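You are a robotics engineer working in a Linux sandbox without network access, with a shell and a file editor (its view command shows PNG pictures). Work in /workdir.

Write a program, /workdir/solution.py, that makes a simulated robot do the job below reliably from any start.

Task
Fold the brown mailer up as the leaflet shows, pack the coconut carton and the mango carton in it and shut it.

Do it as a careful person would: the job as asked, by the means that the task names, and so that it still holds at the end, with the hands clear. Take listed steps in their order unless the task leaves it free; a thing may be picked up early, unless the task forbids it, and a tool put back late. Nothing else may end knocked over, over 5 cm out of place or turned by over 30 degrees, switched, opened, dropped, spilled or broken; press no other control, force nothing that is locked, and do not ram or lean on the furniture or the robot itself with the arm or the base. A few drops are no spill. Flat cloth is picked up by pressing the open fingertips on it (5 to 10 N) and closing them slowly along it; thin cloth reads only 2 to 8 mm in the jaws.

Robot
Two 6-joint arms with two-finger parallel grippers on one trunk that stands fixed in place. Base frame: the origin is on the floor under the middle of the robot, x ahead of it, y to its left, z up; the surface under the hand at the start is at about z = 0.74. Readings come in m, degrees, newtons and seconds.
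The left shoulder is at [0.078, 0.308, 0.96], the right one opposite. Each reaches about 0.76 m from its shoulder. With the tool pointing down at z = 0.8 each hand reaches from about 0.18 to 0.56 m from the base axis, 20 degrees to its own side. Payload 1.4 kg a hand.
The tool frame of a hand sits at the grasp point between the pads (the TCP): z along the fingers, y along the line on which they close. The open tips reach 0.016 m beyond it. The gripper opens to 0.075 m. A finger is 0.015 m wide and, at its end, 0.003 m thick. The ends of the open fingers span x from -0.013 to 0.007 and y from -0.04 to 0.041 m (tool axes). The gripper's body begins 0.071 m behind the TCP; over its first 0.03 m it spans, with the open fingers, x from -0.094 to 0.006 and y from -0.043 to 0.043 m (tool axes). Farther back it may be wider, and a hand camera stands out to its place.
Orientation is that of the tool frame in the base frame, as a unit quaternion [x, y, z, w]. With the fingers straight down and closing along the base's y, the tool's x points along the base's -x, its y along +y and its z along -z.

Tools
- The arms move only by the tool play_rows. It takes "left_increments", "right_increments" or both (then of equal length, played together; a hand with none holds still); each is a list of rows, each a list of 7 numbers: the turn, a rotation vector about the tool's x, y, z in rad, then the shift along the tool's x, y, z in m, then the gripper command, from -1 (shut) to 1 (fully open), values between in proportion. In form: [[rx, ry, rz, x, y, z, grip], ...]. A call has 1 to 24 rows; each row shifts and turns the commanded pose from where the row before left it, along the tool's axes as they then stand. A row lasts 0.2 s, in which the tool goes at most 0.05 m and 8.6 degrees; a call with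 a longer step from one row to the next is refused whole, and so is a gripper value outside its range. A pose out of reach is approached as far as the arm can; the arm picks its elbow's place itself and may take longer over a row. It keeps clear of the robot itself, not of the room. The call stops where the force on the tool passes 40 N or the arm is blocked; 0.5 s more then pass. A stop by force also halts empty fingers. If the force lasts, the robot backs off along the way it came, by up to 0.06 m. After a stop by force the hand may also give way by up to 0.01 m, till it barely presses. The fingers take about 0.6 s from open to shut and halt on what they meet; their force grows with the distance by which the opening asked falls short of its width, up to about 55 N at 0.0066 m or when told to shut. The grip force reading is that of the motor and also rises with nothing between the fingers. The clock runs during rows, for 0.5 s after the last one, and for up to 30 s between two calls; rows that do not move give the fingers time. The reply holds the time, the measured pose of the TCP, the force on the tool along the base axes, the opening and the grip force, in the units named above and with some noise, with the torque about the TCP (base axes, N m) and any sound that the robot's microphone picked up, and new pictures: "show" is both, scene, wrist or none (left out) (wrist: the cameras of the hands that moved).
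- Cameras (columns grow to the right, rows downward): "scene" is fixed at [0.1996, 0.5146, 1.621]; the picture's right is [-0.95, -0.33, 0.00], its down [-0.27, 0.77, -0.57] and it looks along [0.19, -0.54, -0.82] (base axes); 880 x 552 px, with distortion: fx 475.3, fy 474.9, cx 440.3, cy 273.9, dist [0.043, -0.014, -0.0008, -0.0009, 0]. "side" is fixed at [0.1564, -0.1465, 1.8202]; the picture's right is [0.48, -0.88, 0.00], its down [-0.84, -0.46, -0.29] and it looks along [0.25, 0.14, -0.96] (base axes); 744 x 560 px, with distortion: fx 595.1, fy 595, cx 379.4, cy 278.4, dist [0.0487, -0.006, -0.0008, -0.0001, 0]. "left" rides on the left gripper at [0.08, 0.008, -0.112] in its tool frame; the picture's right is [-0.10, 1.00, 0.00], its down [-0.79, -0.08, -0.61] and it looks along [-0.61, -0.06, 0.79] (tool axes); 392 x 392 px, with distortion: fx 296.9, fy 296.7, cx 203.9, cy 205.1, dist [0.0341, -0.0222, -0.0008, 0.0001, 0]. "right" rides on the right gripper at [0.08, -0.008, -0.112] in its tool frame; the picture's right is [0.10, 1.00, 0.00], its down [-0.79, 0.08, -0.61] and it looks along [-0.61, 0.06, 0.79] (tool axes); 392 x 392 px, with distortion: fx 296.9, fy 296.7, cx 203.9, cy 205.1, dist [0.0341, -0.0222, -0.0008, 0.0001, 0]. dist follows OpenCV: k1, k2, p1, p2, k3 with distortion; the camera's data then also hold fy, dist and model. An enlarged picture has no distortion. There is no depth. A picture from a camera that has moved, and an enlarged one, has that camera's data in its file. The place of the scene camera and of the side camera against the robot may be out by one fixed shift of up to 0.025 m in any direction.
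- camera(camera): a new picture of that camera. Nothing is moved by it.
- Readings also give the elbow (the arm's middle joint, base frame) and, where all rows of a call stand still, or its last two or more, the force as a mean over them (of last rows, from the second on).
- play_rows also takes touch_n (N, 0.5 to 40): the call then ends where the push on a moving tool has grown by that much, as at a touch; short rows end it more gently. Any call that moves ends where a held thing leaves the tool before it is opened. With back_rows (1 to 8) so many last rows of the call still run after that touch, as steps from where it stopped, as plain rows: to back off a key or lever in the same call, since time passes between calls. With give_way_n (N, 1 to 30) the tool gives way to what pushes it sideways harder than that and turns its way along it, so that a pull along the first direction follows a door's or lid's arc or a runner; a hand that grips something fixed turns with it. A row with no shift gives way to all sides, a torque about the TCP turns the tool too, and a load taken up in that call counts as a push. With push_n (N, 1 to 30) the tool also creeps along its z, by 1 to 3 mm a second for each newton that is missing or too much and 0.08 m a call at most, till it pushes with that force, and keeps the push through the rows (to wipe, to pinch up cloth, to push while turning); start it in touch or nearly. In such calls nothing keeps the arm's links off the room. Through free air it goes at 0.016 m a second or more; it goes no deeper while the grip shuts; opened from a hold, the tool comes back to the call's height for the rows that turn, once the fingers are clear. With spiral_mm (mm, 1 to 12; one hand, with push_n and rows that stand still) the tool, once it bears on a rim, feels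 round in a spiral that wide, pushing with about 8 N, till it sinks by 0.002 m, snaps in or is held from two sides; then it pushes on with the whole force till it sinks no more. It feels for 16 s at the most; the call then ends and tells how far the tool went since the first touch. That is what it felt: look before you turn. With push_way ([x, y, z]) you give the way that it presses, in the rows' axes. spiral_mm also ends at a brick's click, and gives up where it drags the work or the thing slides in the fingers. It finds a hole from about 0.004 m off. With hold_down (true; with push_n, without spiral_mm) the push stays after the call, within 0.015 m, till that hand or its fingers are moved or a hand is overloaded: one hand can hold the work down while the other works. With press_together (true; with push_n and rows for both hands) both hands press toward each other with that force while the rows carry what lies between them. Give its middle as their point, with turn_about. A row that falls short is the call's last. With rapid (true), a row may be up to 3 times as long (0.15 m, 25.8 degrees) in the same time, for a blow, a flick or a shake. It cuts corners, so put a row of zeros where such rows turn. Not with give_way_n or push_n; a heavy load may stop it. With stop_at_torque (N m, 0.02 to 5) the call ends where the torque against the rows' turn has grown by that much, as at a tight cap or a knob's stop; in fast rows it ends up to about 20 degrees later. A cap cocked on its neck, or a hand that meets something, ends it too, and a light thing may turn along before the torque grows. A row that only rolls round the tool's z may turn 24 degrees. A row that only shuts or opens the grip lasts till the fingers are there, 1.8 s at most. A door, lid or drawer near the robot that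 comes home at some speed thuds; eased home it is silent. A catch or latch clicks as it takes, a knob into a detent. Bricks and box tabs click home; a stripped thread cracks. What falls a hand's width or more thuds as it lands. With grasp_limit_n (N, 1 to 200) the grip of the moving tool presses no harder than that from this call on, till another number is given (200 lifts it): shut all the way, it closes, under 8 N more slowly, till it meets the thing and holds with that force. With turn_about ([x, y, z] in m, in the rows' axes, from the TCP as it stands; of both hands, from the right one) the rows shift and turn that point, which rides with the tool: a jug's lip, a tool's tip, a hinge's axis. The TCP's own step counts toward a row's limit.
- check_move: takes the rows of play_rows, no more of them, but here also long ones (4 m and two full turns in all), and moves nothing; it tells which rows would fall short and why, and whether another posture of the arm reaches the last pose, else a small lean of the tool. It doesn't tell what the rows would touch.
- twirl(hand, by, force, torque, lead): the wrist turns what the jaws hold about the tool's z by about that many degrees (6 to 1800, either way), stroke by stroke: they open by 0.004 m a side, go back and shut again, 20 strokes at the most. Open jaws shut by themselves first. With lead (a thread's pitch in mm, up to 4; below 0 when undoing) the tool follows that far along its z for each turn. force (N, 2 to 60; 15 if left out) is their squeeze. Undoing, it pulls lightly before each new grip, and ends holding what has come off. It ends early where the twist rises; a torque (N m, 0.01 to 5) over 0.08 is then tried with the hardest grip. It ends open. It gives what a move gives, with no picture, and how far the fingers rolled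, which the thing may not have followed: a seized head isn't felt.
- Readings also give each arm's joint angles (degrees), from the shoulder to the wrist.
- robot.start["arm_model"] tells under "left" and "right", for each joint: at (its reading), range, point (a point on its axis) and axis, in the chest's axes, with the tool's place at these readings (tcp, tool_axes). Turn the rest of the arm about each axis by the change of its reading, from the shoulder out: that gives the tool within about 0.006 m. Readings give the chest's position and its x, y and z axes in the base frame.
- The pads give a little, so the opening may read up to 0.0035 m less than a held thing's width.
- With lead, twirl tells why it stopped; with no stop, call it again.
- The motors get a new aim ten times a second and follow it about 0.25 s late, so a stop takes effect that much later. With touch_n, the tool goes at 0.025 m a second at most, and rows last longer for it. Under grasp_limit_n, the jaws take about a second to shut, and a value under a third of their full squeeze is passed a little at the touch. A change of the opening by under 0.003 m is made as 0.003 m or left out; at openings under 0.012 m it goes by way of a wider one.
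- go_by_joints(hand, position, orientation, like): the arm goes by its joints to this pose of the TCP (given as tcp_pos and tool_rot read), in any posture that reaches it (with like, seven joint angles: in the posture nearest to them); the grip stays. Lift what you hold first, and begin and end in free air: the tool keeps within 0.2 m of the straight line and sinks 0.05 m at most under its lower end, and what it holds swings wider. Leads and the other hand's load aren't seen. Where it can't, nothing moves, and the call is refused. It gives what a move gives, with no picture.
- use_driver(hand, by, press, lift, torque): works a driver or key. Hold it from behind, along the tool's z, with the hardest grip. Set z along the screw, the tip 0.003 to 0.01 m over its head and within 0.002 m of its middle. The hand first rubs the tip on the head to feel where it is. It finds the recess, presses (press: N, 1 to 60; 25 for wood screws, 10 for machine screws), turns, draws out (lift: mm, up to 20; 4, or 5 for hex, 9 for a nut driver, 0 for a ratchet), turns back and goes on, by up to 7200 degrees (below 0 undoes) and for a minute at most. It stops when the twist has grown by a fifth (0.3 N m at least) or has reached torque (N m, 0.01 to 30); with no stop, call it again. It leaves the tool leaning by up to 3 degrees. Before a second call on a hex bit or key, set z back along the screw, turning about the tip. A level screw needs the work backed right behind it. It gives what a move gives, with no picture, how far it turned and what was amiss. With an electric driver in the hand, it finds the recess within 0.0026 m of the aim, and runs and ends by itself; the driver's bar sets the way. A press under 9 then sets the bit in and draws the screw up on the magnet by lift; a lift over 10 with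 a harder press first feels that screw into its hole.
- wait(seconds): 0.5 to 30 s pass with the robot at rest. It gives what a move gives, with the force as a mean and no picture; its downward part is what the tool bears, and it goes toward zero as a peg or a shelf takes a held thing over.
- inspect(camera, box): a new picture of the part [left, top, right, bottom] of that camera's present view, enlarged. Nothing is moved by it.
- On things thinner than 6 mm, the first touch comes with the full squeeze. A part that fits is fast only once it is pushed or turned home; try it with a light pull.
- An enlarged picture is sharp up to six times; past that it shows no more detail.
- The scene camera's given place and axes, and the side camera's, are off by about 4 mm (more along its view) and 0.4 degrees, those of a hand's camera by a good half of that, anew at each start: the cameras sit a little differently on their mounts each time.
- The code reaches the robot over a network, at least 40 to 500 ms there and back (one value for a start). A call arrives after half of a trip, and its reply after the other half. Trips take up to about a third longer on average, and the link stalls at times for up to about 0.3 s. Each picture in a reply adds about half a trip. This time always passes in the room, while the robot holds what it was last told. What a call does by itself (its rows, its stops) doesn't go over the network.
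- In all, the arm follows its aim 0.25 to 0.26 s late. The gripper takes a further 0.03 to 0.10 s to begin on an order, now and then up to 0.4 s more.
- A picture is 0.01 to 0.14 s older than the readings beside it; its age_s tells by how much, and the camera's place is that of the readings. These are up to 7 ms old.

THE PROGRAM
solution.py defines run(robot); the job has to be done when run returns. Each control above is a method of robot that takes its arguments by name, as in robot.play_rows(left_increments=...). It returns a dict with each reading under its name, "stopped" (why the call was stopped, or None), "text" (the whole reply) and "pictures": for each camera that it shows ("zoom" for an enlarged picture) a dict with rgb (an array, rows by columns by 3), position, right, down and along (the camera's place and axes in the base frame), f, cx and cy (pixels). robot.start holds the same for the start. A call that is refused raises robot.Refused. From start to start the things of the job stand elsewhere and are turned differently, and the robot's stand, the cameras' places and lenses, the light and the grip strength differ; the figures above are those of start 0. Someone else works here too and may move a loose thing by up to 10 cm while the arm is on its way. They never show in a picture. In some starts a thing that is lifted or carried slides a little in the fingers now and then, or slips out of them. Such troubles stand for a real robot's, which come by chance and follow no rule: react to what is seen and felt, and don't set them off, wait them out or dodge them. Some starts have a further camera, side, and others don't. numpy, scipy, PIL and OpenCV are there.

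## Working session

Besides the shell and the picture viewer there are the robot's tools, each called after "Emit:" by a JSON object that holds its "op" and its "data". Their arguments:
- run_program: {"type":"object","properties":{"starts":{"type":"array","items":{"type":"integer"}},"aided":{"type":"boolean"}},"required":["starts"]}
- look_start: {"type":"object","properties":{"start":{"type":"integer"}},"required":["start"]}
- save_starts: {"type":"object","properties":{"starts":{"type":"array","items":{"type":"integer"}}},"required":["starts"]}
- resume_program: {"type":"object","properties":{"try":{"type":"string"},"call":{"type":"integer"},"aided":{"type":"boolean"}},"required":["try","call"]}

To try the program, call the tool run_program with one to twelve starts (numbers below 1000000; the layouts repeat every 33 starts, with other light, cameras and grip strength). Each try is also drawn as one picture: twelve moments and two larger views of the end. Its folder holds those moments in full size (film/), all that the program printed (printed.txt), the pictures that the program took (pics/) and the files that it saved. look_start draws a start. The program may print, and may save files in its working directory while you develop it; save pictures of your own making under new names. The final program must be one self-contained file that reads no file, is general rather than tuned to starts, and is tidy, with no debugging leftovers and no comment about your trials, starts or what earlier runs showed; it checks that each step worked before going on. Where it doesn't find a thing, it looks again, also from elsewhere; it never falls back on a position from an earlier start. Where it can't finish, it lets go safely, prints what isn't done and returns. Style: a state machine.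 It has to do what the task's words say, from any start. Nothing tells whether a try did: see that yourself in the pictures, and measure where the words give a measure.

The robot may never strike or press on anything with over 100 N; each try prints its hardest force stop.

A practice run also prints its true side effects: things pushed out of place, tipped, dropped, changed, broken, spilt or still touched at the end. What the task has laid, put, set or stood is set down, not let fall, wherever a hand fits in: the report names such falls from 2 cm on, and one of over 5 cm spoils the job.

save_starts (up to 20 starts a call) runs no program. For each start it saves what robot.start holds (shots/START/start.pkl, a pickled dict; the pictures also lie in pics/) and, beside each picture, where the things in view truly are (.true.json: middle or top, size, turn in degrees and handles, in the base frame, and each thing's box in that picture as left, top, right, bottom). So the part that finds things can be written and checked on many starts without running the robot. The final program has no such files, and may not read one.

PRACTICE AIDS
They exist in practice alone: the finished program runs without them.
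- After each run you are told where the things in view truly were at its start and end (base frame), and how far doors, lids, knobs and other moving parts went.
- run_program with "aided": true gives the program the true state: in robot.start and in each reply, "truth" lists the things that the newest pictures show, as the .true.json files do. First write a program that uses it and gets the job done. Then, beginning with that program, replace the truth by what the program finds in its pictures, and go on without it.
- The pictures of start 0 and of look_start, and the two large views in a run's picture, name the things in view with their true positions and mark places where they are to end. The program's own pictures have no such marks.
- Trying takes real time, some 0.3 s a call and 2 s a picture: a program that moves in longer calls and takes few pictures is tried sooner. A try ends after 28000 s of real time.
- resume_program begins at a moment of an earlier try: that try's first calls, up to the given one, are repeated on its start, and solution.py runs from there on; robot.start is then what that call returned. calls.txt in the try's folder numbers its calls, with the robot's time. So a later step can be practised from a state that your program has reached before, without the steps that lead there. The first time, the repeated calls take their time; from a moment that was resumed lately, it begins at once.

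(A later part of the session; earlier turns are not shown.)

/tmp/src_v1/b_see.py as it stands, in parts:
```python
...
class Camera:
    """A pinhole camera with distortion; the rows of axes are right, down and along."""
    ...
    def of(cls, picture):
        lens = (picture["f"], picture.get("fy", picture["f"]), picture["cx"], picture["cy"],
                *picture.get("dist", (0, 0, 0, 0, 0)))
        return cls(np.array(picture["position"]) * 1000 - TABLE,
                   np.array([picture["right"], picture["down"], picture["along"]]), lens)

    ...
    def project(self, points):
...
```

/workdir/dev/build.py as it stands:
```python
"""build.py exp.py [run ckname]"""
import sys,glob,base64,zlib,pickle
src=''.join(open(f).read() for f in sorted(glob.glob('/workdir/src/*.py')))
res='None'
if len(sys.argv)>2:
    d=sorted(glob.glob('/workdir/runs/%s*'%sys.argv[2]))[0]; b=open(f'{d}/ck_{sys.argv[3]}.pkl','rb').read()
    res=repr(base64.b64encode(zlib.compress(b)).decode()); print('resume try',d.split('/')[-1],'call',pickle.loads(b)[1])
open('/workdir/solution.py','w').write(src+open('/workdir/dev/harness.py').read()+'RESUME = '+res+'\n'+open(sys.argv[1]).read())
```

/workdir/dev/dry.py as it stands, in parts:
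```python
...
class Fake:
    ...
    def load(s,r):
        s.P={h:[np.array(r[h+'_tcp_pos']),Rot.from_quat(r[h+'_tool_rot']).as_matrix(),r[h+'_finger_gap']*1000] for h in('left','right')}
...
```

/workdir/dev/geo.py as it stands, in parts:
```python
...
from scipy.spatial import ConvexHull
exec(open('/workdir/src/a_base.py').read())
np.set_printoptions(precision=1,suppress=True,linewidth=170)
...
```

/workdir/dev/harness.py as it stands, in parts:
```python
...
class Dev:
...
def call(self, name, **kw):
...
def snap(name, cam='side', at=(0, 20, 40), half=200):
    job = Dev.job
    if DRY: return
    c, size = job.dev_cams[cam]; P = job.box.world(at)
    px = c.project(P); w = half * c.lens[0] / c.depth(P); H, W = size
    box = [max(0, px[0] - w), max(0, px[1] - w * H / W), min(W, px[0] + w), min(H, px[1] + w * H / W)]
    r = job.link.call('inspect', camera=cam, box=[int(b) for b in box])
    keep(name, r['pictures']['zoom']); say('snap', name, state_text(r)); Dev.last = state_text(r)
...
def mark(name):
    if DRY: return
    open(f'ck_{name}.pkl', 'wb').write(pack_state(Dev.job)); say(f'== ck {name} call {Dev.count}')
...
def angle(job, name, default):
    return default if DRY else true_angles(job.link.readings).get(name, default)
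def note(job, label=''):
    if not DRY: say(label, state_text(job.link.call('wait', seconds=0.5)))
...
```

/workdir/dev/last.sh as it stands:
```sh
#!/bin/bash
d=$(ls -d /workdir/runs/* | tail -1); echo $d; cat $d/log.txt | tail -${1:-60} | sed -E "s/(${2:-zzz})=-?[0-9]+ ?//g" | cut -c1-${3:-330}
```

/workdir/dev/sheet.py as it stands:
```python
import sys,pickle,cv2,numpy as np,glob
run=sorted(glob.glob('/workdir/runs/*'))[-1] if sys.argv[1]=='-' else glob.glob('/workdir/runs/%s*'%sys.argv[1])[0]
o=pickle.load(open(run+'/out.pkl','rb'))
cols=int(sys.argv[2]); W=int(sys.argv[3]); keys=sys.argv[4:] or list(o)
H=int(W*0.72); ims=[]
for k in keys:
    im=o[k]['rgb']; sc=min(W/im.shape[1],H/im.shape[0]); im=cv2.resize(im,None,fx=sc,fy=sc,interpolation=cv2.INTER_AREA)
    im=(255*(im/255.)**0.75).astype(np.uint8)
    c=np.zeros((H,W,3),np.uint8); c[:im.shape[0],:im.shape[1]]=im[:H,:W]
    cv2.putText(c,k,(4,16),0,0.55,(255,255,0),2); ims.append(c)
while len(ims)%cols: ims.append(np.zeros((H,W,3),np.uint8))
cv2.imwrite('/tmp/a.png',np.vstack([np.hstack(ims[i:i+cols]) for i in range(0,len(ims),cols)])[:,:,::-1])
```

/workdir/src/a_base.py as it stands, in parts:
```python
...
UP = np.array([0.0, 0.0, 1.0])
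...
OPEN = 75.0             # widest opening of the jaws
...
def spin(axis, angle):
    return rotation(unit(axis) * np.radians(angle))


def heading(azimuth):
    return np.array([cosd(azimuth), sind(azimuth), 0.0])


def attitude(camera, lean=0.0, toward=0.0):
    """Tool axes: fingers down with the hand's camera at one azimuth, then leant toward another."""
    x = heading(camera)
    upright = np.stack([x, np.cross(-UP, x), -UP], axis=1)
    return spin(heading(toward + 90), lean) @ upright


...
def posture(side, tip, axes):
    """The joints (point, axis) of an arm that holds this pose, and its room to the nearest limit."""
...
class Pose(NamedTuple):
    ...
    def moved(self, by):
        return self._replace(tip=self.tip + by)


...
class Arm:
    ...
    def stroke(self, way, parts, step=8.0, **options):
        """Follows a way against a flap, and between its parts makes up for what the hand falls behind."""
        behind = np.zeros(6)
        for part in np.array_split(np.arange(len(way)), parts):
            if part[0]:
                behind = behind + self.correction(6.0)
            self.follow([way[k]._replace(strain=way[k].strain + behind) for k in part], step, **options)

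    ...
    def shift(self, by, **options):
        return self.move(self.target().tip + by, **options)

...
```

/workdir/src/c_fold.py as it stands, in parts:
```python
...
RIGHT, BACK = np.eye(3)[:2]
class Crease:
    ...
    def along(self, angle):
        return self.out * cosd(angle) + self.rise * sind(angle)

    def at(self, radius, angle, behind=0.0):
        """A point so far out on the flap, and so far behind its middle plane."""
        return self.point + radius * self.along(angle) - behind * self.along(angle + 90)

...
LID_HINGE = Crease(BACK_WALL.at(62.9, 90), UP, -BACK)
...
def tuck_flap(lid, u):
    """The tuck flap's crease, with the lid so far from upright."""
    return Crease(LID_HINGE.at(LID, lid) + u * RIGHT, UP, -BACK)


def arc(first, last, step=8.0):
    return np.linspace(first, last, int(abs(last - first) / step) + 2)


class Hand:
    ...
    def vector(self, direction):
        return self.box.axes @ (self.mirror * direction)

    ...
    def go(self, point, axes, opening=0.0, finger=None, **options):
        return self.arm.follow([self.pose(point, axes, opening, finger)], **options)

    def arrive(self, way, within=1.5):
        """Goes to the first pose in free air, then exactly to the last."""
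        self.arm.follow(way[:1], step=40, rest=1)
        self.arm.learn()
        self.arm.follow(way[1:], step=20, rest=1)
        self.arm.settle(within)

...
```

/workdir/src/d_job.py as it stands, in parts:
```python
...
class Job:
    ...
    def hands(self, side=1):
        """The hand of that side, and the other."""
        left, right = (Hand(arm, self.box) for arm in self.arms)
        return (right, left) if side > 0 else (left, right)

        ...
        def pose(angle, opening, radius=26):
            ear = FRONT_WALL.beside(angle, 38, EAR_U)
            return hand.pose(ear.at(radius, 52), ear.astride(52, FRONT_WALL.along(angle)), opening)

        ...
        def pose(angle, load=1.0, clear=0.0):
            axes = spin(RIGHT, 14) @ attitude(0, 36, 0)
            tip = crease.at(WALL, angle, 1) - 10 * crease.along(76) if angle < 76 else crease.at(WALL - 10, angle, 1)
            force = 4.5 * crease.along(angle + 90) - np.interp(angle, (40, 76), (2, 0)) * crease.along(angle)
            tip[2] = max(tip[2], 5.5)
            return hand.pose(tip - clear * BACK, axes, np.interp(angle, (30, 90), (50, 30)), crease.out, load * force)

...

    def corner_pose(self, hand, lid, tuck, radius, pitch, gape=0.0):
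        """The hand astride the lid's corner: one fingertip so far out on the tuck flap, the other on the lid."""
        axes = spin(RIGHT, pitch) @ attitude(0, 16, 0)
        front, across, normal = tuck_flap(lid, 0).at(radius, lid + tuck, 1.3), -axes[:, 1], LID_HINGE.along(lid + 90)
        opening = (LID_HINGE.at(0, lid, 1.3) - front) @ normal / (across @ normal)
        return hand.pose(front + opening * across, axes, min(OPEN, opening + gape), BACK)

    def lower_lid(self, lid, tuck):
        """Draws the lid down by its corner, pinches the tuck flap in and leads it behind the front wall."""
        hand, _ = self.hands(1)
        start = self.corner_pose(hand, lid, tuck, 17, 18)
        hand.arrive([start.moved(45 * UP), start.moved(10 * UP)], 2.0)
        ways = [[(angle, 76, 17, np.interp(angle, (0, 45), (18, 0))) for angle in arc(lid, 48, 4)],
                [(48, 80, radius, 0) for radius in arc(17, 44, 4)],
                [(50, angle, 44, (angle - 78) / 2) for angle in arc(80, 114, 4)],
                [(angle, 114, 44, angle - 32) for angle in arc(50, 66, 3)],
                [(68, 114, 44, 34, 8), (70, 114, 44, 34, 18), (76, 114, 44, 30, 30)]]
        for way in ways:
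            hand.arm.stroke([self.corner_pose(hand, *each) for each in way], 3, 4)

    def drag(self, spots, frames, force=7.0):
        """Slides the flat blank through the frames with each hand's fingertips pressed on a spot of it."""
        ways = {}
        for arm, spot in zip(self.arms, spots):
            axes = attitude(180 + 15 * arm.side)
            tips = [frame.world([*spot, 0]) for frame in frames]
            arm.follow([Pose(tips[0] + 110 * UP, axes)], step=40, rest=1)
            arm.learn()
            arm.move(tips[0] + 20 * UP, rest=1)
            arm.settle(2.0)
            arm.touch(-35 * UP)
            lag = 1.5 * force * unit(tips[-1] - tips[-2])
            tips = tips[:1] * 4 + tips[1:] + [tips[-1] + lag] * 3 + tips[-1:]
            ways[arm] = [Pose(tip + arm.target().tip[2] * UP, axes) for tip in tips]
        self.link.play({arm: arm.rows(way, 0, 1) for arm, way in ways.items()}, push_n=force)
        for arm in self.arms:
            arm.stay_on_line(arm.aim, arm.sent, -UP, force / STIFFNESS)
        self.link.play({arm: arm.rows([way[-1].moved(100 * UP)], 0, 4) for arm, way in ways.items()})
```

Emit:
{"op": "resume_program", "data": {"try": "061_start32", "call": 499, "aided": true}}

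```text
start 32: the program ran to its end; ended at 1110 s after 49 calls; force stops 0; side effects: none; picture: runs/063_start32/film.png
truly, at the start (base frame, m): brown mailer middle [0.347, -0.007, 0.741], turned -97.0 degrees; coconut carton middle [0.411, 0.362, 0.75], turned -127.0 degrees; brown mailer inside top [0.351, -0.007, 0.743], turned -97.0 degrees; mango carton middle [0.432, -0.413, 0.75], turned 156.0 degrees; brown mailer left inner wall middle [0.369, 0.186, 0.741], turned to 0.0 degrees (shut 90.0, open 0.0); brown mailer left wall top middle [0.365, 0.152, 0.741], turned to 0.0 degrees (shut 90.0, open 0.0); brown mailer right inner wall middle [0.325, -0.2, 0.741], turned to 0.0 degrees (shut 90.0, open 0.0); brown mailer right wall top middle [0.329, -0.166, 0.741], turned to 0.0 degrees (shut 90.0, open 0.0); brown mailer left outer wall middle [0.361, 0.117, 0.741], turned to -0.0 degrees (shut 90.0, open 0.0); brown mailer right outer wall middle [0.333, -0.131, 0.741], turned to -0.0 degrees (shut 90.0, open 0.0); brown mailer right back ear middle [0.42, -0.131, 0.741], turned to 0.0 degrees (shut 90.0, open 0.0); brown mailer left front ear middle [0.274, 0.117, 0.741], turned to -0.0 degrees (shut 90.0, open 0.0); brown mailer left back ear middle [0.446, 0.097, 0.741], turned to 0.0 degrees (shut 90.0, open 0.0); brown mailer right front ear middle [0.248, -0.111, 0.741], turned to -0.0 degrees (shut 90.0, open 0.0); brown mailer right lid wing middle [0.509, -0.131, 0.741], turned to 0.0 degrees (shut 90.0, open 0.0); brown mailer back wall middle [0.435, -0.017, 0.741], turned to -0.0 degrees (shut 90.0, open 0.0)
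truly, at the end (base frame, m): brown mailer middle [0.408, -0.009, 0.741], turned -87.0 degrees; coconut carton middle [0.398, -0.01, 0.753], turned 91.0 degrees; brown mailer inside top [0.412, -0.009, 0.743], turned -87.0 degrees; mango carton middle [0.397, -0.007, 0.774], turned -86.0 degrees; brown mailer left lid wing middle [0.402, 0.072, 0.822], turned to 92.6 degrees (shut 90.0, open 0.0); brown mailer left wall top middle [0.403, 0.081, 0.804], turned to 90.8 degrees (shut 90.0, open 0.0); brown mailer left outer wall middle [0.403, 0.084, 0.773], turned to 89.6 degrees (shut 90.0, open 0.0); brown mailer left inner wall middle [0.403, 0.077, 0.773], turned to 88.6 degrees (shut 90.0, open 0.0); brown mailer tuck flap middle [0.354, -0.012, 0.865], turned to 60.5 degrees (shut 90.0, open 0.0); brown mailer lid middle [0.422, -0.008, 0.84], turned to 49.3 degrees (shut 90.0, open 0.0); brown mailer front wall middle [0.352, -0.012, 0.773], turned to 90.6 degrees (shut 90.0, open 0.0); brown mailer back wall middle [0.464, -0.006, 0.773], turned to 90.7 degrees (shut 90.0, open 0.0); brown mailer right lid wing middle [0.411, -0.09, 0.822], turned to 93.6 degrees (shut 90.0, open 0.0); brown mailer right wall top middle [0.414, -0.099, 0.805], turned to 89.3 degrees (shut 90.0, open 0.0); brown mailer right front ear middle [0.382, -0.101, 0.771], turned to 89.5 degrees (shut 90.0, open 0.0); brown mailer right outer wall middle [0.414, -0.103, 0.773], turned to 89.6 degrees (shut 90.0, open 0.0)
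truly, parts that move: brown mailer left inner wall turns from 90 (shut) to 0 (open) degrees: 0 at the start, 0 to 88.6 on the way, 88.6 at the end; brown mailer left wall top turns from 90 (shut) to 0 (open) degrees: 0 at the start, 0 to 90.8 on the way, 90.8 at the end; brown mailer right inner wall turns from 90 (shut) to 0 (open) degrees: 0 at the start, 0 to 90.1 on the way, 90.1 at the end; brown mailer right wall top turns from 90 (shut) to 0 (open) degrees: 0 at the start, 0 to 89.4 on the way, 89.3 at the end; brown mailer left outer wall turns from 90 (shut) to 0 (open) degrees: -0 at the start, -0 to 90.4 on the way, 89.6 at the end; brown mailer right outer wall turns from 90 (shut) to 0 (open) degrees: -0 at the start, -0 to 89.6 on the way, 89.6 at the end; brown mailer right back ear turns from 90 (shut) to 0 (open) degrees: 0 at the start, 0 to 0 on the way, 0 at the end; brown mailer left front ear turns from 90 (shut) to 0 (open) degrees: -0 at the start, -0 to 90.1 on the way, 89.5 at the end
```

```bash
cd /workdir; dev/last.sh 70 'be.|fe.|in.|out.|top.' 220; python dev/sheet.py - 2 520
```

```text
/workdir/runs/063_start32
#501 1018s r tip 120 -0 239 |e -0 -0 -1 |F 0 -3 -1 |g 29  [382 -11 1 -89/0] lid=-6 tuck=60 wL=93 wR=94
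#502 1022s l tip -148 -25 155 |e 2 -5 5 |F -1 -0 0 |g 0  [382 -11 1 -89/0] front=91 lid=-6 tuck=60 wL=93 wR=94
#503 1023s l tip -91 -15 126 |e -0 -3 6 |F -0 -2 0 |g 0  [382 -11 1 -89/0] back=89 front=91 lid=-6 tuck=60 wL=93 wR=94
#504 1025s l tip -91 -10 73 |e 1 2 -1 |F -0 -0 1 |g 0  
#505 1026s l tip -91 -12 72 |e 0 -0 -1 |F -0 2 -1 |g 0  
#506 1028s l tip -88 -14 66 |e 3 -2 6 |F -5 -1 12 |g 0  [381 -13 1 -89/0] back=89 front=91 lid=-6 tuck=60 wL=93 wR=94
#507 1030s l tip -90 -13 65 |e 1 -1 -1 |F -1 0 15 |g 0  
#508 1032s l tip -90 -14 64 |e 1 -2 -2 |F -3 -2 19 |g 0  
== ck rim call 509
#510 1035s r tip -2 58 233 |e -2 -4 1 |F 2 -2 -1 |g 17 |O -2 -1 18  
#511 1037s r tip 1 61 197 |e 1 -1 0 |F -0 1 0 |g 17 |O -1 -2 18  [381 -13 1 -89/0] back=89 front=91 lid=-5 tuck=60 wL=93 wR=94
#512 1040s r tip -2 37 181 |e -2 7 4 |F -2 2 4 |g 17 |O -2 -1 20  [381 -13 1 -89/0] back=91 front=91 lid=7 tuck=76 wL=93 wR=94
#513 1043s r tip -2 -5 158 |e -2 -1 -1 |F 0 0 4 |g 17 |O -3 -1 19  [381 -13 1 -89/0] back=91 front=91 lid=30 tuck=77 wL=93 wR=94
#514 1046s r tip 2 -31 128 |e 2 -4 -1 |F -2 1 2 |g 26 |O -2 -2 19  [381 -13 1 -89/0] back=91 front=91 lid=50 tuck=65 wL=93 wR=94
#515 1047s r tip 1 -30 123 |e 1 -4 0 |F 1 -0 2 |g 38 |O -2 -2 20  [381 -13 1 -89/0] back=91 front=91 lid=50 tuck=70 wL=93 wR=94
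#516 1049s r tip 1 -27 117 |e 1 -0 0 |F -1 -1 2 |g 56 |O -2 -2 20  [381 -13 1 -89/0] back=91 front=91 lid=48 tuck=77 wL=93 wR=94
#517 1050s r tip 1 -26 112 |e 1 1 0 |F 1 -1 3 |g 66 |O -1 -2 19  [381 -13 1 -89/0] back=91 front=91 lid=48 tuck=78 wL=93 wR=94
#518 1052s r tip 2 -29 106 |e 2 -4 1 |F -3 2 1 |g 61 |O -2 -1 20  [381 -13 1 -89/0] front=91 lid=54 tuck=80 wL=93 wR=94
#519 1053s r tip 3 -28 100 |e 3 -7 -2 |F -2 -0 1 |g 56 |O -1 -2 18  [381 -13 1 -89/0] front=91 lid=58 tuck=87 wL=93 wR=94
#520 1055s r tip 3 -23 98 |e 3 -5 -3 |F -0 -2 1 |g 50 |O -2 -1 20  [382 -13 1 -89/0] front=91 lid=59 tuck=102 wL=93 wR=94
#521 1056s r tip 4 -30 92 |e 4 -9 -1 |F -1 -1 2 |g 49 |O -1 -1 19  [382 -13 1 -89/0] front=91 lid=64 tuck=94 wL=93 wR=94
#522 1058s r tip 4 -32 83 |e 4 -9 -3 |F -1 -4 4 |g 50 |O -1 -1 19  [382 -13 1 -89/0] front=91 lid=69 tuck=94 wL=93 wR=94
#523 1059s r tip 5 -32 76 |e 5 -8 -2 |F 1 -9 10 |g 50 |O -2 1 20  [384 -13 1 -88/0] front=91 lid=73 tuck=91 wL=93 wR=94
#524 1061s r tip 4 -32 73 |e 4 -5 -0 |F -1 -1 1 |g 58 |O -0 0 17  [384 -13 1 -88/0] front=91 lid=72 tuck=91 wL=93 wR=94
#525 1062s r tip 3 -32 67 |e 3 -1 0 |F 2 -2 3 |g 70 |O -2 0 18  [384 -13 1 -88/0] front=91 lid=72 tuck=90 wL=93 wR=94
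#526 1064s r tip 2 -22 64 |e 2 1 5 |F 4 -14 16 |g 74 |O -1 -1 17  [389 -12 1 -86/0] front=91 lid=71 tuck=93 wL=93 wR=94
low [389 -12 1 -86/0] front=91 lid=71 tuck=93 wL=93 wR=94
== ck low call 527
snap l [389 -12 1 -86/0] front=91 lid=71 tuck=93 wL=93 wR=94
#529 1067s r tip -1 -25 102 |e -1 -1 4 |F -1 -1 -0 |g 73 |O -2 1 20  [389 -12 1 -86/0] front=91 lid=56 tuck=90 wL=93 wR=94
up [389 -12 1 -86/0] front=91 lid=56 tuck=88 wL=93 wR=94
#531 1070s l tip -155 -9 111 |e -2 2 -23 |F 1 -0 -2 |g 0  [389 -12 1 -86/0] front=91 lid=56 tuck=87 wL=93 wR=94
#532 1072s r tip -0 -26 126 |e -0 4 1 |F 2 -2 -0 |g 0  [405 -10 1 -87/0] front=91 lid=52 tuck=61 wL=93 wR=94
free [405 -10 1 -87/0] front=91 lid=51 tuck=61 wL=93 wR=94
snap m [405 -10 1 -87/0] front=91 lid=51 tuck=61 wL=93 wR=94
#535 1078s r tip 3 -40 81 |e 3 -5 1 |F 1 -1 2 |g 0  [406 -10 1 -87/0] front=91 lid=71 tuck=69 wL=93 wR=94
#536 1079s r tip 3 -41 73 |e 3 -6 1 |F 0 -0 2 |g 0  [406 -10 1 -87/0] front=91 lid=75 tuck=69 wL=93 wR=94
#537 1081s r tip 3 -41 69 |e 3 -6 1 |F 1 0 2 |g 0  [406 -10 1 -87/0] front=91 lid=77 tuck=69 wL=93 wR=94
#538 1082s r tip 4 -41 65 |e 4 -6 1 |F 1 -1 2 |g 0  [406 -10 1 -87/0] front=91 lid=79 tuck=69 wL=93 wR=94
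#539 1084s r tip 4 -41 61 |e 4 -6 1 |F 1 -1 2 |g 0  [406 -10 1 -87/0] front=91 lid=80 tuck=69 wL=93 wR=94
down [406 -10 1 -87/0] front=91 lid=80 tuck=69 wL=93 wR=94
#542 1093s r tip 2 -35 120 |e 2 -0 0 |F 0 0 -1 |g 0  [408 -9 1 -87/0] front=91 lid=52 tuck=62 wL=93 wR=94
up [408 -9 1 -87/0] front=91 lid=52 tuck=61 wL=93 wR=94
later [408 -9 1 -87/0] front=91 lid=51 tuck=61 wL=93 wR=94
#546 1109s r tip 256 -32 151 |e 6 -2 1 |F 0 0 -1 |g 0  [408 -9 1 -87/0] back=91 front=91 lid=49 tuck=60 wL=93 wR=94
snap e [408 -9 1 -87/0] back=91 front=91 lid=49 tuck=60 wL=93 wR=94
snap f [408 -9 1 -87/0] back=91 front=91 lid=49 tuck=60 wL=93 wR=94
```

View /tmp/a.png

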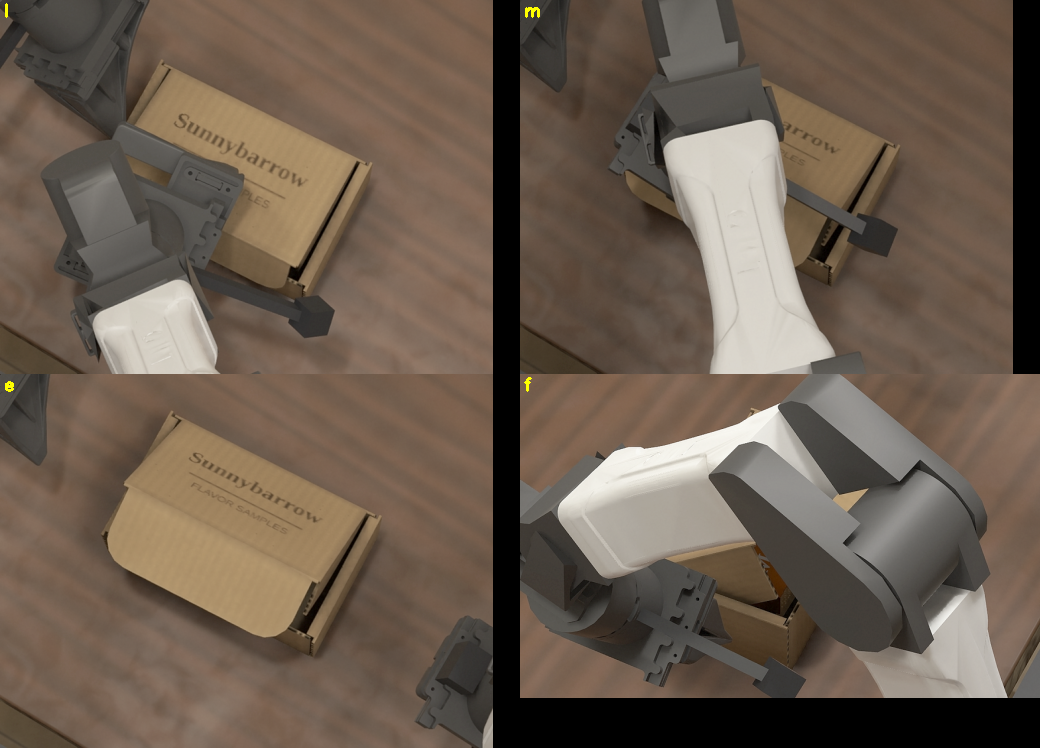

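```bash
cd /workdir; python - <<'EOF'
s=open('src/d_job.py').read()
a=s.index('    def corner_pose(self'); b=s.index('    def drag(self')
new='''    def corner_pose(self, hand, lid, tuck, radius, pitch, gape=0.0):
        """The hand astride the lid's corner: one fingertip so far out on the tuck flap, the other on the lid."""
        axes = spin(RIGHT, pitch) @ attitude(0, 16, 0)
        front, across, normal = tuck_flap(lid, 0).at(radius, lid + tuck, 2), -axes[:, 1], LID_HINGE.along(lid + 90)
        opening = (LID_HINGE.at(0, lid, 3) - front) @ normal / (across @ normal)
        force = np.interp(tuck, (76, 112), (0, 4.5)) * LID_HINGE.along(lid + tuck + 90) * (gape == 0) + 1.5 * normal
        return hand.pose(front + opening * across, axes, min(OPEN, opening + gape), BACK, force)

    def lower_lid(self, lid, tuck):
        """Draws the lid down by its corner, pinches the tuck flap in and leads it behind the front wall."""
        hand, _ = self.hands(1)
        start = self.corner_pose(hand, lid, tuck, 17, 18)._replace(strain=np.zeros(6))
        hand.arrive([start.moved(45 * UP), start.moved(10 * UP)], 2.0)
        ways = [[(angle, 76, 17, np.interp(angle, (0, 45), (18, 0))) for angle in arc(lid, 46, 4)],
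                [(46, 82, radius, 0) for radius in arc(17, 44, 4)],
                [(46, angle, 44, (angle - 82) / 2.2) for angle in arc(82, 116, 4)],
                [(angle, 116, 44, angle - 31) for angle in arc(46, 66, 3)],
                [(67, 116, 44, 34, 8), (69, 116, 44, 34, 18), (76, 116, 44, 30, 34)]]
        for way in ways:
            hand.arm.stroke([self.corner_pose(hand, *each) for each in way], 3, 4)

'''
s=s[:a]+new+s[b:]
open('src/d_job.py','w').write(s)
EOF
cat > /tmp/e8.py <<'EOF'
def experiment(job):
    Dev.quiet = False; Dev.all = True
    job.lower_lid(angle(job, 'lid', -6), angle(job, 'tuck', 60)); note(job, 'low'); mark('low'); snap('l', 'side')
    hand, holder = job.hands(1)
    hand.arm.shift(50 * UP); note(job, 'up')
    holder.arm.shift(holder.vector([60, 0, 70]))
    hand.go([0, -30, 125], attitude(0, 16, 0), 0); note(job, 'free')
    for z in (80, 72, 68, 64, 60):
        hand.go([0, -35, z], attitude(0, 16, 0), 0, step=4, rest=2)
    job.link.call('wait', seconds=5); note(job, 'down')
    hand.arm.shift(60 * UP, step=8); note(job, 'up'); job.link.call('wait', seconds=10); note(job, 'later')
    hand.go([250, -30, 150], attitude(0, 16, 0), 0); snap('e', 'side'); snap('f', 'scene')
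EOF
python dev/build.py /tmp/e8.py 063 rim
```

```text
resume try 063_start32 call 509
```

Emit:
{"op": "resume_program", "data": {"try": "063_start32", "call": 509, "aided": true}}

```text
start 32: the program ran to its end; ended at 1115 s after 38 calls; force stops 0; side effects: none; picture: runs/064_start32/film.png
truly, at the start (base frame, m): brown mailer middle [0.347, -0.007, 0.741], turned -97.0 degrees; coconut carton middle [0.411, 0.362, 0.75], turned -127.0 degrees; brown mailer inside top [0.351, -0.007, 0.743], turned -97.0 degrees; mango carton middle [0.432, -0.413, 0.75], turned 156.0 degrees; brown mailer left inner wall middle [0.369, 0.186, 0.741], turned to 0.0 degrees (shut 90.0, open 0.0); brown mailer left wall top middle [0.365, 0.152, 0.741], turned to 0.0 degrees (shut 90.0, open 0.0); brown mailer right inner wall middle [0.325, -0.2, 0.741], turned to 0.0 degrees (shut 90.0, open 0.0); brown mailer right wall top middle [0.329, -0.166, 0.741], turned to 0.0 degrees (shut 90.0, open 0.0); brown mailer left outer wall middle [0.361, 0.117, 0.741], turned to -0.0 degrees (shut 90.0, open 0.0); brown mailer right outer wall middle [0.333, -0.131, 0.741], turned to -0.0 degrees (shut 90.0, open 0.0); brown mailer right back ear middle [0.42, -0.131, 0.741], turned to 0.0 degrees (shut 90.0, open 0.0); brown mailer left front ear middle [0.274, 0.117, 0.741], turned to -0.0 degrees (shut 90.0, open 0.0); brown mailer left back ear middle [0.446, 0.097, 0.741], turned to 0.0 degrees (shut 90.0, open 0.0); brown mailer right front ear middle [0.248, -0.111, 0.741], turned to -0.0 degrees (shut 90.0, open 0.0); brown mailer right lid wing middle [0.509, -0.131, 0.741], turned to 0.0 degrees (shut 90.0, open 0.0); brown mailer back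 wall middle [0.435, -0.017, 0.741], turned to -0.0 degrees (shut 90.0, open 0.0)
truly, at the end (base frame, m): brown mailer middle [0.382, -0.013, 0.741], turned -89.0 degrees; mango carton middle [0.374, -0.011, 0.774], turned -88.0 degrees; brown mailer left wall top middle [0.38, 0.077, 0.804], turned to 90.8 degrees (shut 90.0, open 0.0); brown mailer left outer wall middle [0.38, 0.081, 0.773], turned to 89.6 degrees (shut 90.0, open 0.0); brown mailer left front ear middle [0.348, 0.077, 0.772], turned to 89.5 degrees (shut 90.0, open 0.0); brown mailer left lid wing middle [0.381, 0.068, 0.779], turned to 92.6 degrees (shut 90.0, open 0.0); brown mailer left inner wall middle [0.38, 0.073, 0.773], turned to 88.6 degrees (shut 90.0, open 0.0); brown mailer lid middle [0.382, -0.013, 0.802], turned to 91.5 degrees (shut 90.0, open 0.0); brown mailer tuck flap middle [0.328, -0.014, 0.772], turned to 88.1 degrees (shut 90.0, open 0.0); brown mailer front wall middle [0.325, -0.014, 0.773], turned to 89.5 degrees (shut 90.0, open 0.0); brown mailer right wall top middle [0.383, -0.103, 0.805], turned to 89.3 degrees (shut 90.0, open 0.0); brown mailer back wall middle [0.437, -0.012, 0.773], turned to 90.9 degrees (shut 90.0, open 0.0); brown mailer right outer wall middle [0.383, -0.106, 0.773], turned to 89.6 degrees (shut 90.0, open 0.0); brown mailer right front ear middle [0.352, -0.104, 0.772], turned to 89.5 degrees (shut 90.0, open 0.0); brown mailer right inner wall middle [0.383, -0.099, 0.774], turned to 90.0 degrees (shut 90.0, open 0.0); brown mailer right lid wing middle [0.384, -0.093, 0.779], turned to 93.6 degrees (shut 90.0, open 0.0)
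truly, parts that move: brown mailer left inner wall turns from 90 (shut) to 0 (open) degrees: 0 at the start, 0 to 88.6 on the way, 88.6 at the end; brown mailer left wall top turns from 90 (shut) to 0 (open) degrees: 0 at the start, 0 to 90.8 on the way, 90.8 at the end; brown mailer right inner wall turns from 90 (shut) to 0 (open) degrees: 0 at the start, 0 to 90 on the way, 90 at the end; brown mailer right wall top turns from 90 (shut) to 0 (open) degrees: 0 at the start, 0 to 89.4 on the way, 89.3 at the end; brown mailer left outer wall turns from 90 (shut) to 0 (open) degrees: -0 at the start, -0 to 90.4 on the way, 89.6 at the end; brown mailer right outer wall turns from 90 (shut) to 0 (open) degrees: -0 at the start, -0 to 89.6 on the way, 89.6 at the end; brown mailer right back ear turns from 90 (shut) to 0 (open) degrees: 0 at the start, 0 to 0 on the way, 0 at the end; brown mailer left front ear turns from 90 (shut) to 0 (open) degrees: -0 at the start, -0 to 90.1 on the way, 89.5 at the end
```

```bash
cd /workdir; dev/last.sh 70 'be.|fe.|in.|out.|top.|w.|front' 220; python dev/sheet.py - 3 420
```

```text
/workdir/runs/064_start32
#510 1036s r tip -2 59 232 |e -2 -4 -0 |F -1 1 1 |g 18 |O -2 -1 18  [381 -13 1 -89/0] back=89 lid=-6 tuck=60 
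#511 1037s r tip 1 63 197 |e 1 -0 -1 |F -2 3 1 |g 18 |O -1 -3 18  [381 -13 1 -89/0] back=89 lid=-5 tuck=60 
#512 1041s r tip -1 30 179 |e -1 1 2 |F -2 2 4 |g 21 |O -1 1 18  [381 -13 1 -89/0] back=91 lid=11 tuck=74 
#513 1045s r tip -0 -7 157 |e -0 -2 -1 |F -1 0 3 |g 21 |O -1 -0 19  [381 -13 1 -89/0] back=91 lid=30 tuck=75 
#514 1047s r tip 2 -27 133 |e 2 -2 0 |F -1 1 3 |g 28 |O -1 1 19  [381 -13 1 -89/0] back=91 lid=46 tuck=68 
#515 1049s r tip 1 -29 126 |e 1 -6 -1 |F -1 1 3 |g 40 |O -3 1 18  [381 -13 1 -89/0] back=91 lid=48 tuck=70 
#516 1050s r tip 2 -26 120 |e 2 -1 1 |F 0 -0 3 |g 56 |O -1 -0 18  [381 -13 1 -89/0] back=91 lid=46 tuck=76 
#517 1052s r tip 1 -25 116 |e 1 0 1 |F -0 -0 2 |g 67 |O -2 0 19  [381 -13 1 -89/0] back=91 lid=46 tuck=78 
#518 1054s r tip 2 -26 111 |e 2 -5 -0 |F -0 2 2 |g 63 |O -1 -1 20  [381 -13 1 -89/0] lid=50 tuck=83 
#519 1056s r tip 3 -20 106 |e 3 -2 -2 |F -1 -0 1 |g 55 |O -1 1 19  [381 -13 1 -89/0] back=91 lid=52 tuck=98 
#520 1057s r tip 3 -12 108 |e 3 2 2 |F -1 -1 3 |g 50 |O -0 -0 20  [381 -13 1 -89/0] back=90 lid=50 tuck=114 
#521 1060s r tip 4 -17 100 |e 4 0 2 |F -1 0 2 |g 50 |O -2 -0 19  [381 -13 1 -89/0] back=90 lid=52 tuck=112 
#522 1062s r tip 4 -21 89 |e 4 0 2 |F -1 -0 1 |g 50 |O -1 -1 19  [381 -13 1 -89/0] lid=60 tuck=113 
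#523 1063s r tip 3 -24 80 |e 3 -1 1 |F 2 -1 3 |g 50 |O -2 -1 20  [381 -13 1 -89/0] lid=66 tuck=113 
#524 1065s r tip 2 -29 78 |e 2 -3 2 |F -1 0 1 |g 58 |O -2 -2 19  [381 -13 1 -89/0] lid=65 tuck=106 
#525 1067s r tip 2 -28 72 |e 2 1 3 |F 2 -2 5 |g 72 |O -2 -0 19  [381 -13 1 -89/0] lid=64 tuck=105 
#526 1069s r tip 1 -24 59 |e 1 -3 -1 |F 2 -4 5 |g 75 |O -1 -1 19  [381 -13 1 -89/0] lid=76 tuck=101 
low [381 -13 1 -89/0] lid=76 tuck=101 
== ck low call 527
snap l [381 -13 1 -89/0] lid=76 tuck=101 
#529 1072s r tip -2 -21 113 |e -2 -0 3 |F 0 1 -1 |g 74 |O -1 -1 19  [381 -13 1 -89/0] back=91 lid=75 tuck=101 
up [381 -13 1 -89/0] lid=75 tuck=101 
#531 1075s l tip -155 -8 111 |e -2 2 -24 |F 1 1 -1 |g 0  [381 -13 1 -89/0] lid=75 tuck=101 
#532 1077s r tip -1 -24 126 |e -1 6 1 |F 2 -2 0 |g 0  [381 -13 1 -89/0] back=91 lid=75 tuck=101 
free [381 -13 1 -89/0] lid=75 tuck=101 
#534 1082s r tip 4 -38 82 |e 4 -3 2 |F 0 0 2 |g 0  [381 -13 1 -89/0] back=91 lid=80 tuck=98 
#535 1084s r tip 4 -38 74 |e 4 -3 2 |F 0 -0 4 |g 0  [381 -13 1 -89/0] back=91 lid=85 tuck=94 
#536 1085s r tip 4 -38 70 |e 4 -3 2 |F -0 -0 2 |g 0  [381 -13 1 -89/0] back=91 lid=88 tuck=92 
#537 1086s r tip 4 -39 66 |e 4 -4 2 |F -0 -0 2 |g 0  [381 -13 1 -89/0] back=91 lid=90 tuck=90 
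#538 1088s r tip 4 -39 63 |e 4 -4 3 |F 1 0 7 |g 0  [382 -13 1 -89/0] back=91 lid=92 tuck=88 
down [382 -13 1 -89/0] back=91 lid=92 tuck=88 
#541 1098s r tip 3 -35 120 |e 3 0 0 |F -0 0 -1 |g 0  [382 -13 1 -89/0] lid=92 tuck=88 
up [382 -13 1 -89/0] lid=92 tuck=88 
later [382 -13 1 -89/0] lid=92 tuck=88 
#545 1114s r tip 248 -31 150 |e -2 -1 0 |F -0 -0 -2 |g 0  [382 -13 1 -89/0] back=91 lid=92 tuck=88 
snap e [382 -13 1 -89/0] back=91 lid=92 tuck=88 
snap f [382 -13 1 -89/0] back=91 lid=92 tuck=88 
```

View /tmp/a.png

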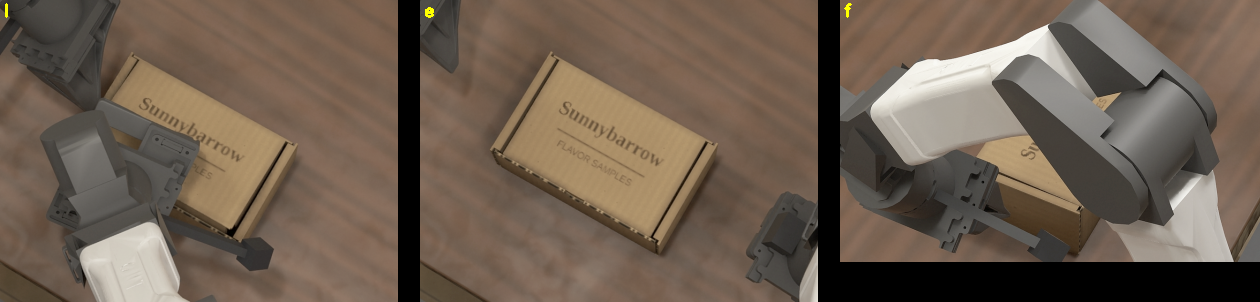

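```bash
cd /workdir; cat runs/064_start32/printed.txt | tail; cp -r src /tmp/src_064
```

```text
(no output)
```

```bash
cd /workdir; ls shots/0 shots/0/pics; python - <<'EOF'
import json,glob,pickle,numpy as np
t=json.load(open(glob.glob('shots/0/pics/*scene.true.json')[0]))
print([x['name'] for x in t] if isinstance(t,list) else t.keys())
print(t[0] if isinstance(t,list) else list(t.items())[0])
for s in range(33):
    T={}
    for f in glob.glob(f'shots/{s}/pics/*.true.json'):
        d=json.load(open(f)); d=d if isinstance(d,list) else d['things']
        for x in d: T[x['name']]=x
    r=pickle.load(open(f'shots/{s}/start.pkl','rb'))
    g=lambda n:'%4d %4d %4d'%(T[n]['centre'][0]*1000,T[n]['centre'][1]*1000,T[n]['yaw']) if n in T else '-'
    print(s,'|',g('brown mailer'),'|',g('coconut carton'),'|',g('mango carton'),'| z',T['brown mailer']['centre'][2],'| cam',np.round(r['pictures']['scene']['position'],2),'side' in r['pictures'],[k for k in T if 'mailer' not in k and 'carton' not in k])
EOF
```

```text
shots/0:
pics
start.pkl

shots/0/pics:
000_left.json
000_left.png
000_left.true.json
000_right.json
000_right.png
000_right.true.json
000_scene.json
000_scene.png
000_scene.true.json
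000_side.json
000_side.png
000_side.true.json
dict_keys(['time_s', 'things'])
('time_s', 0.0)
0 |  341  -45 -112 |  597  165  138 |  528 -393   57 | z 0.741 | cam [0.2  0.51 1.62] True []
1 |  445   12  143 |  406  289  102 |  489 -342 -140 | z 0.741 | cam [0.24 0.69 1.32] True []
2 |  420  -23  -24 |  627  269   39 |  465 -419  118 | z 0.741 | cam [0.64 0.76 1.39] True []
3 |  466  -97 -122 |  612  204 -109 |  536 -446  -73 | z 0.741 | cam [0.32 0.65 1.55] True []
4 |  372  -56  -99 |  434  340   78 |  527 -287  -40 | z 0.741 | cam [0.04 0.91 1.63] True []
5 |  437    8 -115 |  349  301  -11 |  415 -290 -163 | z 0.741 | cam [ 0.15 -0.87  1.81] True []
6 |  478  199   95 |  647  502  132 |  552 -139  -28 | z 0.741 | cam [0.33 0.87 1.47] True []
7 |  460   78 -126 |  615  327 -119 |  648 -316 -136 | z 0.741 | cam [ 0.04 -0.4   1.65] True []
8 |  417 -148  -76 |  386  182  148 |  521 -411 -142 | z 0.741 | cam [0.2  0.9  1.51] True []
9 |  408  -22 -123 |  403  294   42 |  476 -396   65 | z 0.741 | cam [ 0.07 -1.02  1.59] True []
10 |  449   77 -128 |  611  347  160 |  689 -197   47 | z 0.741 | cam [ 0.24 -0.44  1.7 ] True []
11 |  304   26  -53 |  354  368  -52 |  318 -323 -117 | z 0.741 | cam [ 0.63 -0.64  1.41] True []
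12 |  410  107 -118 |  473  440  -79 |  486 -258 -156 | z 0.741 | cam [ 0.69 -0.79  1.38] True []
13 |  358   45 -161 |  395  316  -37 |  389 -369   75 | z 0.741 | cam [ 0.2  -0.73  1.38] True []
14 |  429   65  -57 |  427  411  165 |  641 -186   29 | z 0.741 | cam [-0.08  0.99  1.54] True []
15 |  457   -8  -36 |  318  358   64 |  378 -278   22 | z 0.741 | cam [0.07 0.71 1.4 ] True []
16 |  381  -52  122 |  450  292 -111 |  532 -333  126 | z 0.741 | cam [ 0.66 -0.65  1.51] True []
17 |  500   99 -138 |  509  397 -109 |  509 -285  100 | z 0.741 | cam [ 0.43 -0.61  1.55] True []
18 |  315   -5  -61 |  444  351  -17 |  330 -445  -62 | z 0.741 | cam [0.22 0.56 1.58] True []
19 |  546  188  150 |  398  433 -154 |  638 -178  101 | z 0.741 | cam [ 0.31 -0.51  1.65] True []
20 |  413   69  -86 |  592  334 -135 |  618 -177  -88 | z 0.741 | cam [ 0.08 -0.46  1.63] True []
21 |  450  111 -179 |  434  392   65 |  397 -295 -126 | z 0.741 | cam [ 0.17 -0.36  1.67] True []
22 |  429 -141  -90 |  544  231 -156 |  567 -379 -150 | z 0.741 | cam [ 0.01 -0.63  1.99] True []
23 |  399  -23 -154 |  286  298  -48 |  293 -361 -118 | z 0.741 | cam [0.19 0.66 1.48] True []
24 |  435 -103 -103 |  568  305  -93 |  524 -441 -131 | z 0.741 | cam [-0.07  0.47  1.95] True []
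25 |  442  -74   70 |  413  221   62 |  452 -395  154 | z 0.741 | cam [0.03 0.4  1.64] True []
26 |  353  -34  -70 |  593  159  150 |  605 -284  143 | z 0.741 | cam [ 0.19 -0.61  1.59] True []
27 |  391   14 -106 |  404  347  -43 |  472 -351  148 | z 0.741 | cam [0.03 0.87 1.69] True []
28 |  379    0  139 |  505  393 -143 |  468 -224   41 | z 0.741 | cam [-0.21  0.87  2.26] True []
29 |  543  105   43 |  610  518   11 |  597  -94 -158 | z 0.741 | cam [0.21 0.56 1.7 ] True []
30 |  491   62   98 |  545  341 -139 |  483 -339  -59 | z 0.741 | cam [ 0.26 -0.9   1.73] True []
31 |  518 -111  113 |  409  196    2 |  509 -380 -157 | z 0.741 | cam [ 0.25 -0.64  1.65] True []
32 |  347   -7  -97 |  411  362 -127 |  432 -413  156 | z 0.741 | cam [-0.11  0.97  2.12] True []
```

```bash
cd /workdir; cat > /tmp/top.py <<'EOF'
import sys,pickle,glob,json
exec(open('/workdir/src/a_base.py').read()); exec(open('/workdir/src/b_see.py').read())
ims=[]
X,Y=np.meshgrid(np.arange(1000,100,-5.),np.arange(750,-750,-5.),indexing='ij')
P=np.stack([X,Y,0*X],-1)
for s in map(int,sys.argv[2:]):
    r=pickle.load(open(f'/workdir/shots/{s}/start.pkl','rb')); p=r['pictures'][sys.argv[1]]
    px=Camera.of(p).project(P).astype(np.float32)
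    im=cv2.remap(p['rgb'],px[...,0],px[...,1],cv2.INTER_LINEAR)
    im=(255*(im/255.)**0.7).astype(np.uint8)
    cv2.putText(im,str(s),(4,16),0,0.55,(255,255,0),2); cv2.circle(im,(150,int((1000-378)/5)),2,(255,0,0),-1); ims.append(im)
while len(ims)%5: ims.append(ims[0]*0)
cv2.imwrite('/tmp/a.png',np.vstack([np.hstack(ims[i:i+5]) for i in range(0,len(ims),5)])[:,:,::-1])
EOF
python /tmp/top.py scene $(seq 0 32)
```

```text
(no output)
```

View /tmp/a.png

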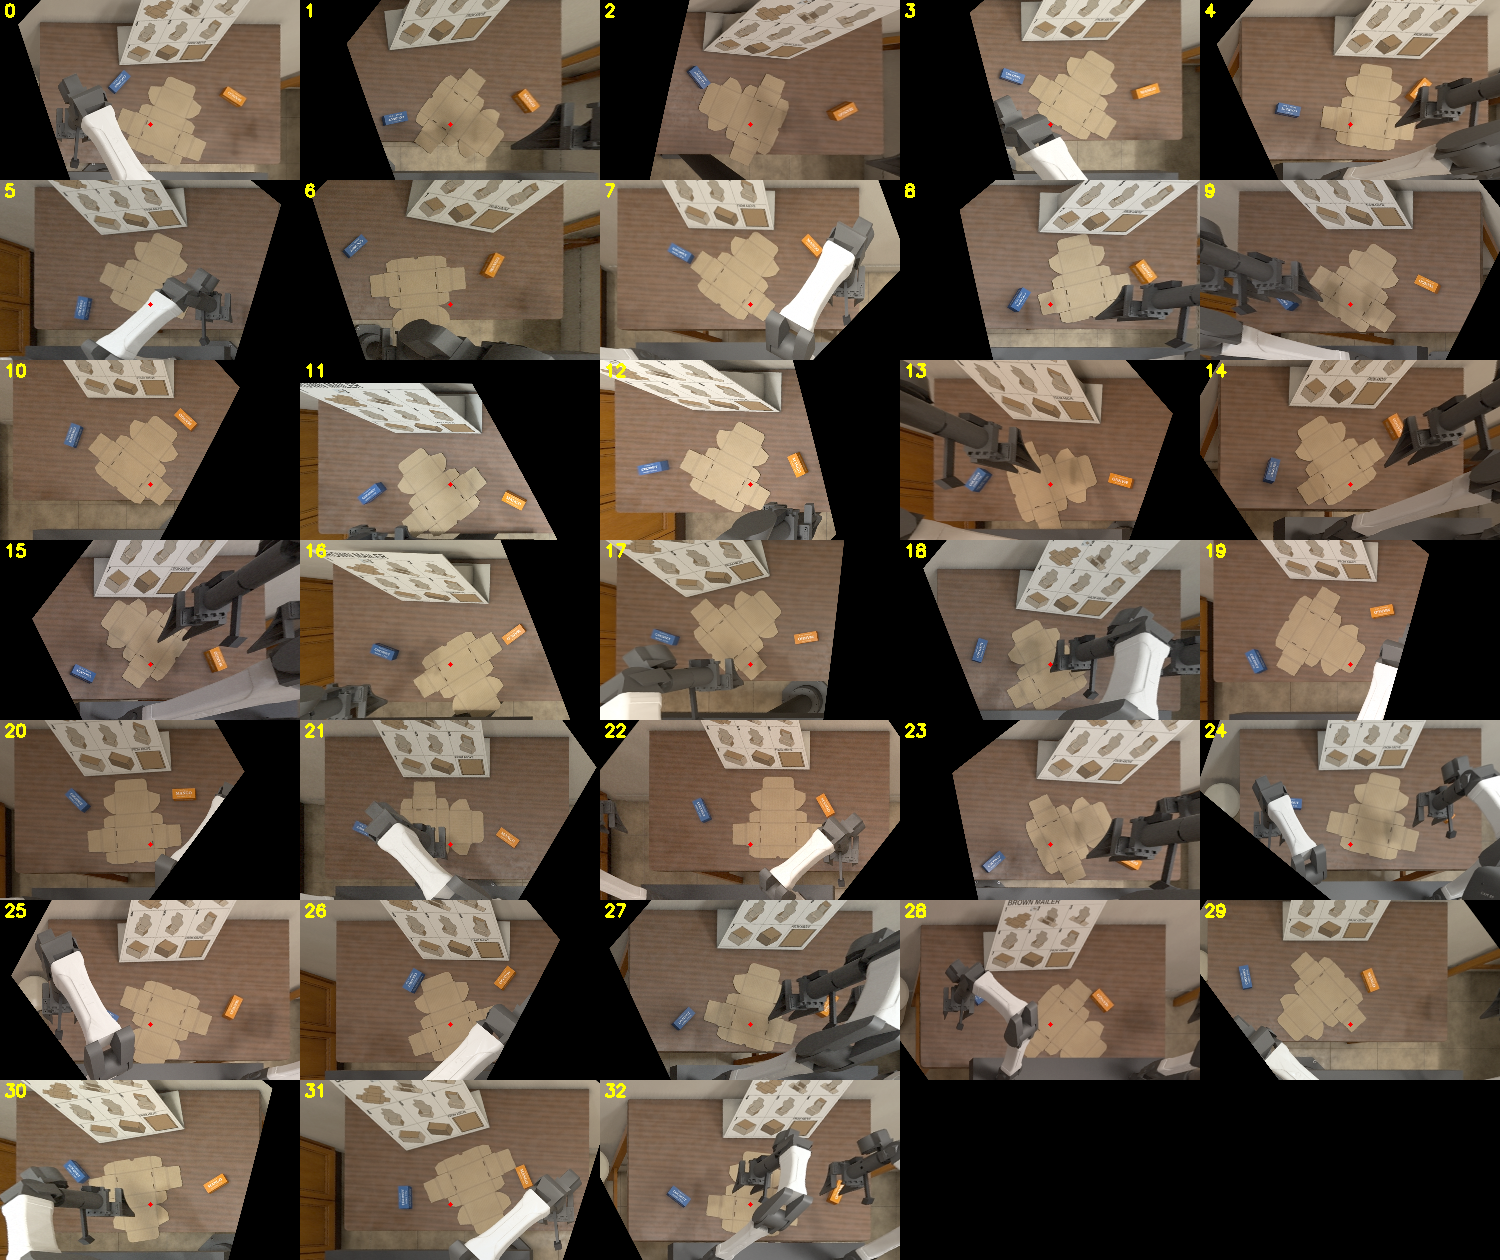

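```bash
cd /workdir; cat > dev/lay.py <<'EOF'
import json,glob,pickle,numpy as np
def things(s):
    T={}
    for f in sorted(glob.glob(f'/workdir/shots/{s}/pics/*.true.json')):
        for x in json.load(open(f))['things']: T[x['name']]=x
    return T
def lay(s):
    T=things(s); return [(T[n]['centre'][0]*1000,T[n]['centre'][1]*1000,T[n]['yaw']) for n in('brown mailer','coconut carton','mango carton')]
EOF
cat > /tmp/g9.py <<'EOF'
exec(open('/workdir/dev/geo.py').read()); from lay import *
def best(c,side):
    res=[]
    for flip in (0,180):
      for d in (0,15,-15,28,-28):
        for lean in (0,12,24,36,48,-12,-24):
          for tilt in (0,7,-7):
            for off in (0,25):
              cam=c[2]+flip+d; A=spin(heading(cam),tilt)@attitude(cam,lean,cam)
              sh=np.array([60,-300*side,0]); p=np.array([c[0],c[1],0]); ax=heading(c[2]); p=p+off*ax*np.sign(ax@(sh-p))
              rm=min(posture(side,p+h*UP,A)[1] for h in (8,60))
              res.append((min(rm,10)-abs(d)/6-abs(lean)/12-abs(tilt)/3-off/12,round(rm),d,lean,tilt,off))
    return max(res)[1:]
for s in range(33):
    L=lay(s)
    for c,side in ((L[1],-1),(L[2],1)):
        b=best(c,side)
        if b[1] or b[2]>24 or b[3] or b[4] or b[0]<8: print(s,np.round(c),'r=%d'%np.hypot(c[0]-60,c[1]+300*side),b)
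EOF
python /tmp/g9.py
```

```text
2 [627. 269.  39.] r=567 (22, 0, 36, 0, 0)
3 [ 612.  204. -109.] r=560 (11, -15, -12, -7, 0)
6 [647. 502. 132.] r=620 (18, 28, 48, 0, 0)
7 [ 615.  327. -119.] r=555 (15, 0, 36, 0, 0)
7 [ 648. -316. -136.] r=588 (10, 0, 36, 0, 0)
10 [ 689. -197.   47.] r=637 (11, 0, 48, 0, 0)
14 [ 641. -186.   29.] r=592 (24, 0, 36, 0, 0)
19 [ 638. -178.  101.] r=590 (10, 28, -24, 7, 0)
20 [ 618. -177.  -88.] r=571 (10, -15, -12, -7, 0)
29 [610. 518.  11.] r=591 (26, 0, 36, 0, 0)
29 [ 597.  -94. -158.] r=575 (35, 0, 36, 0, 0)
```

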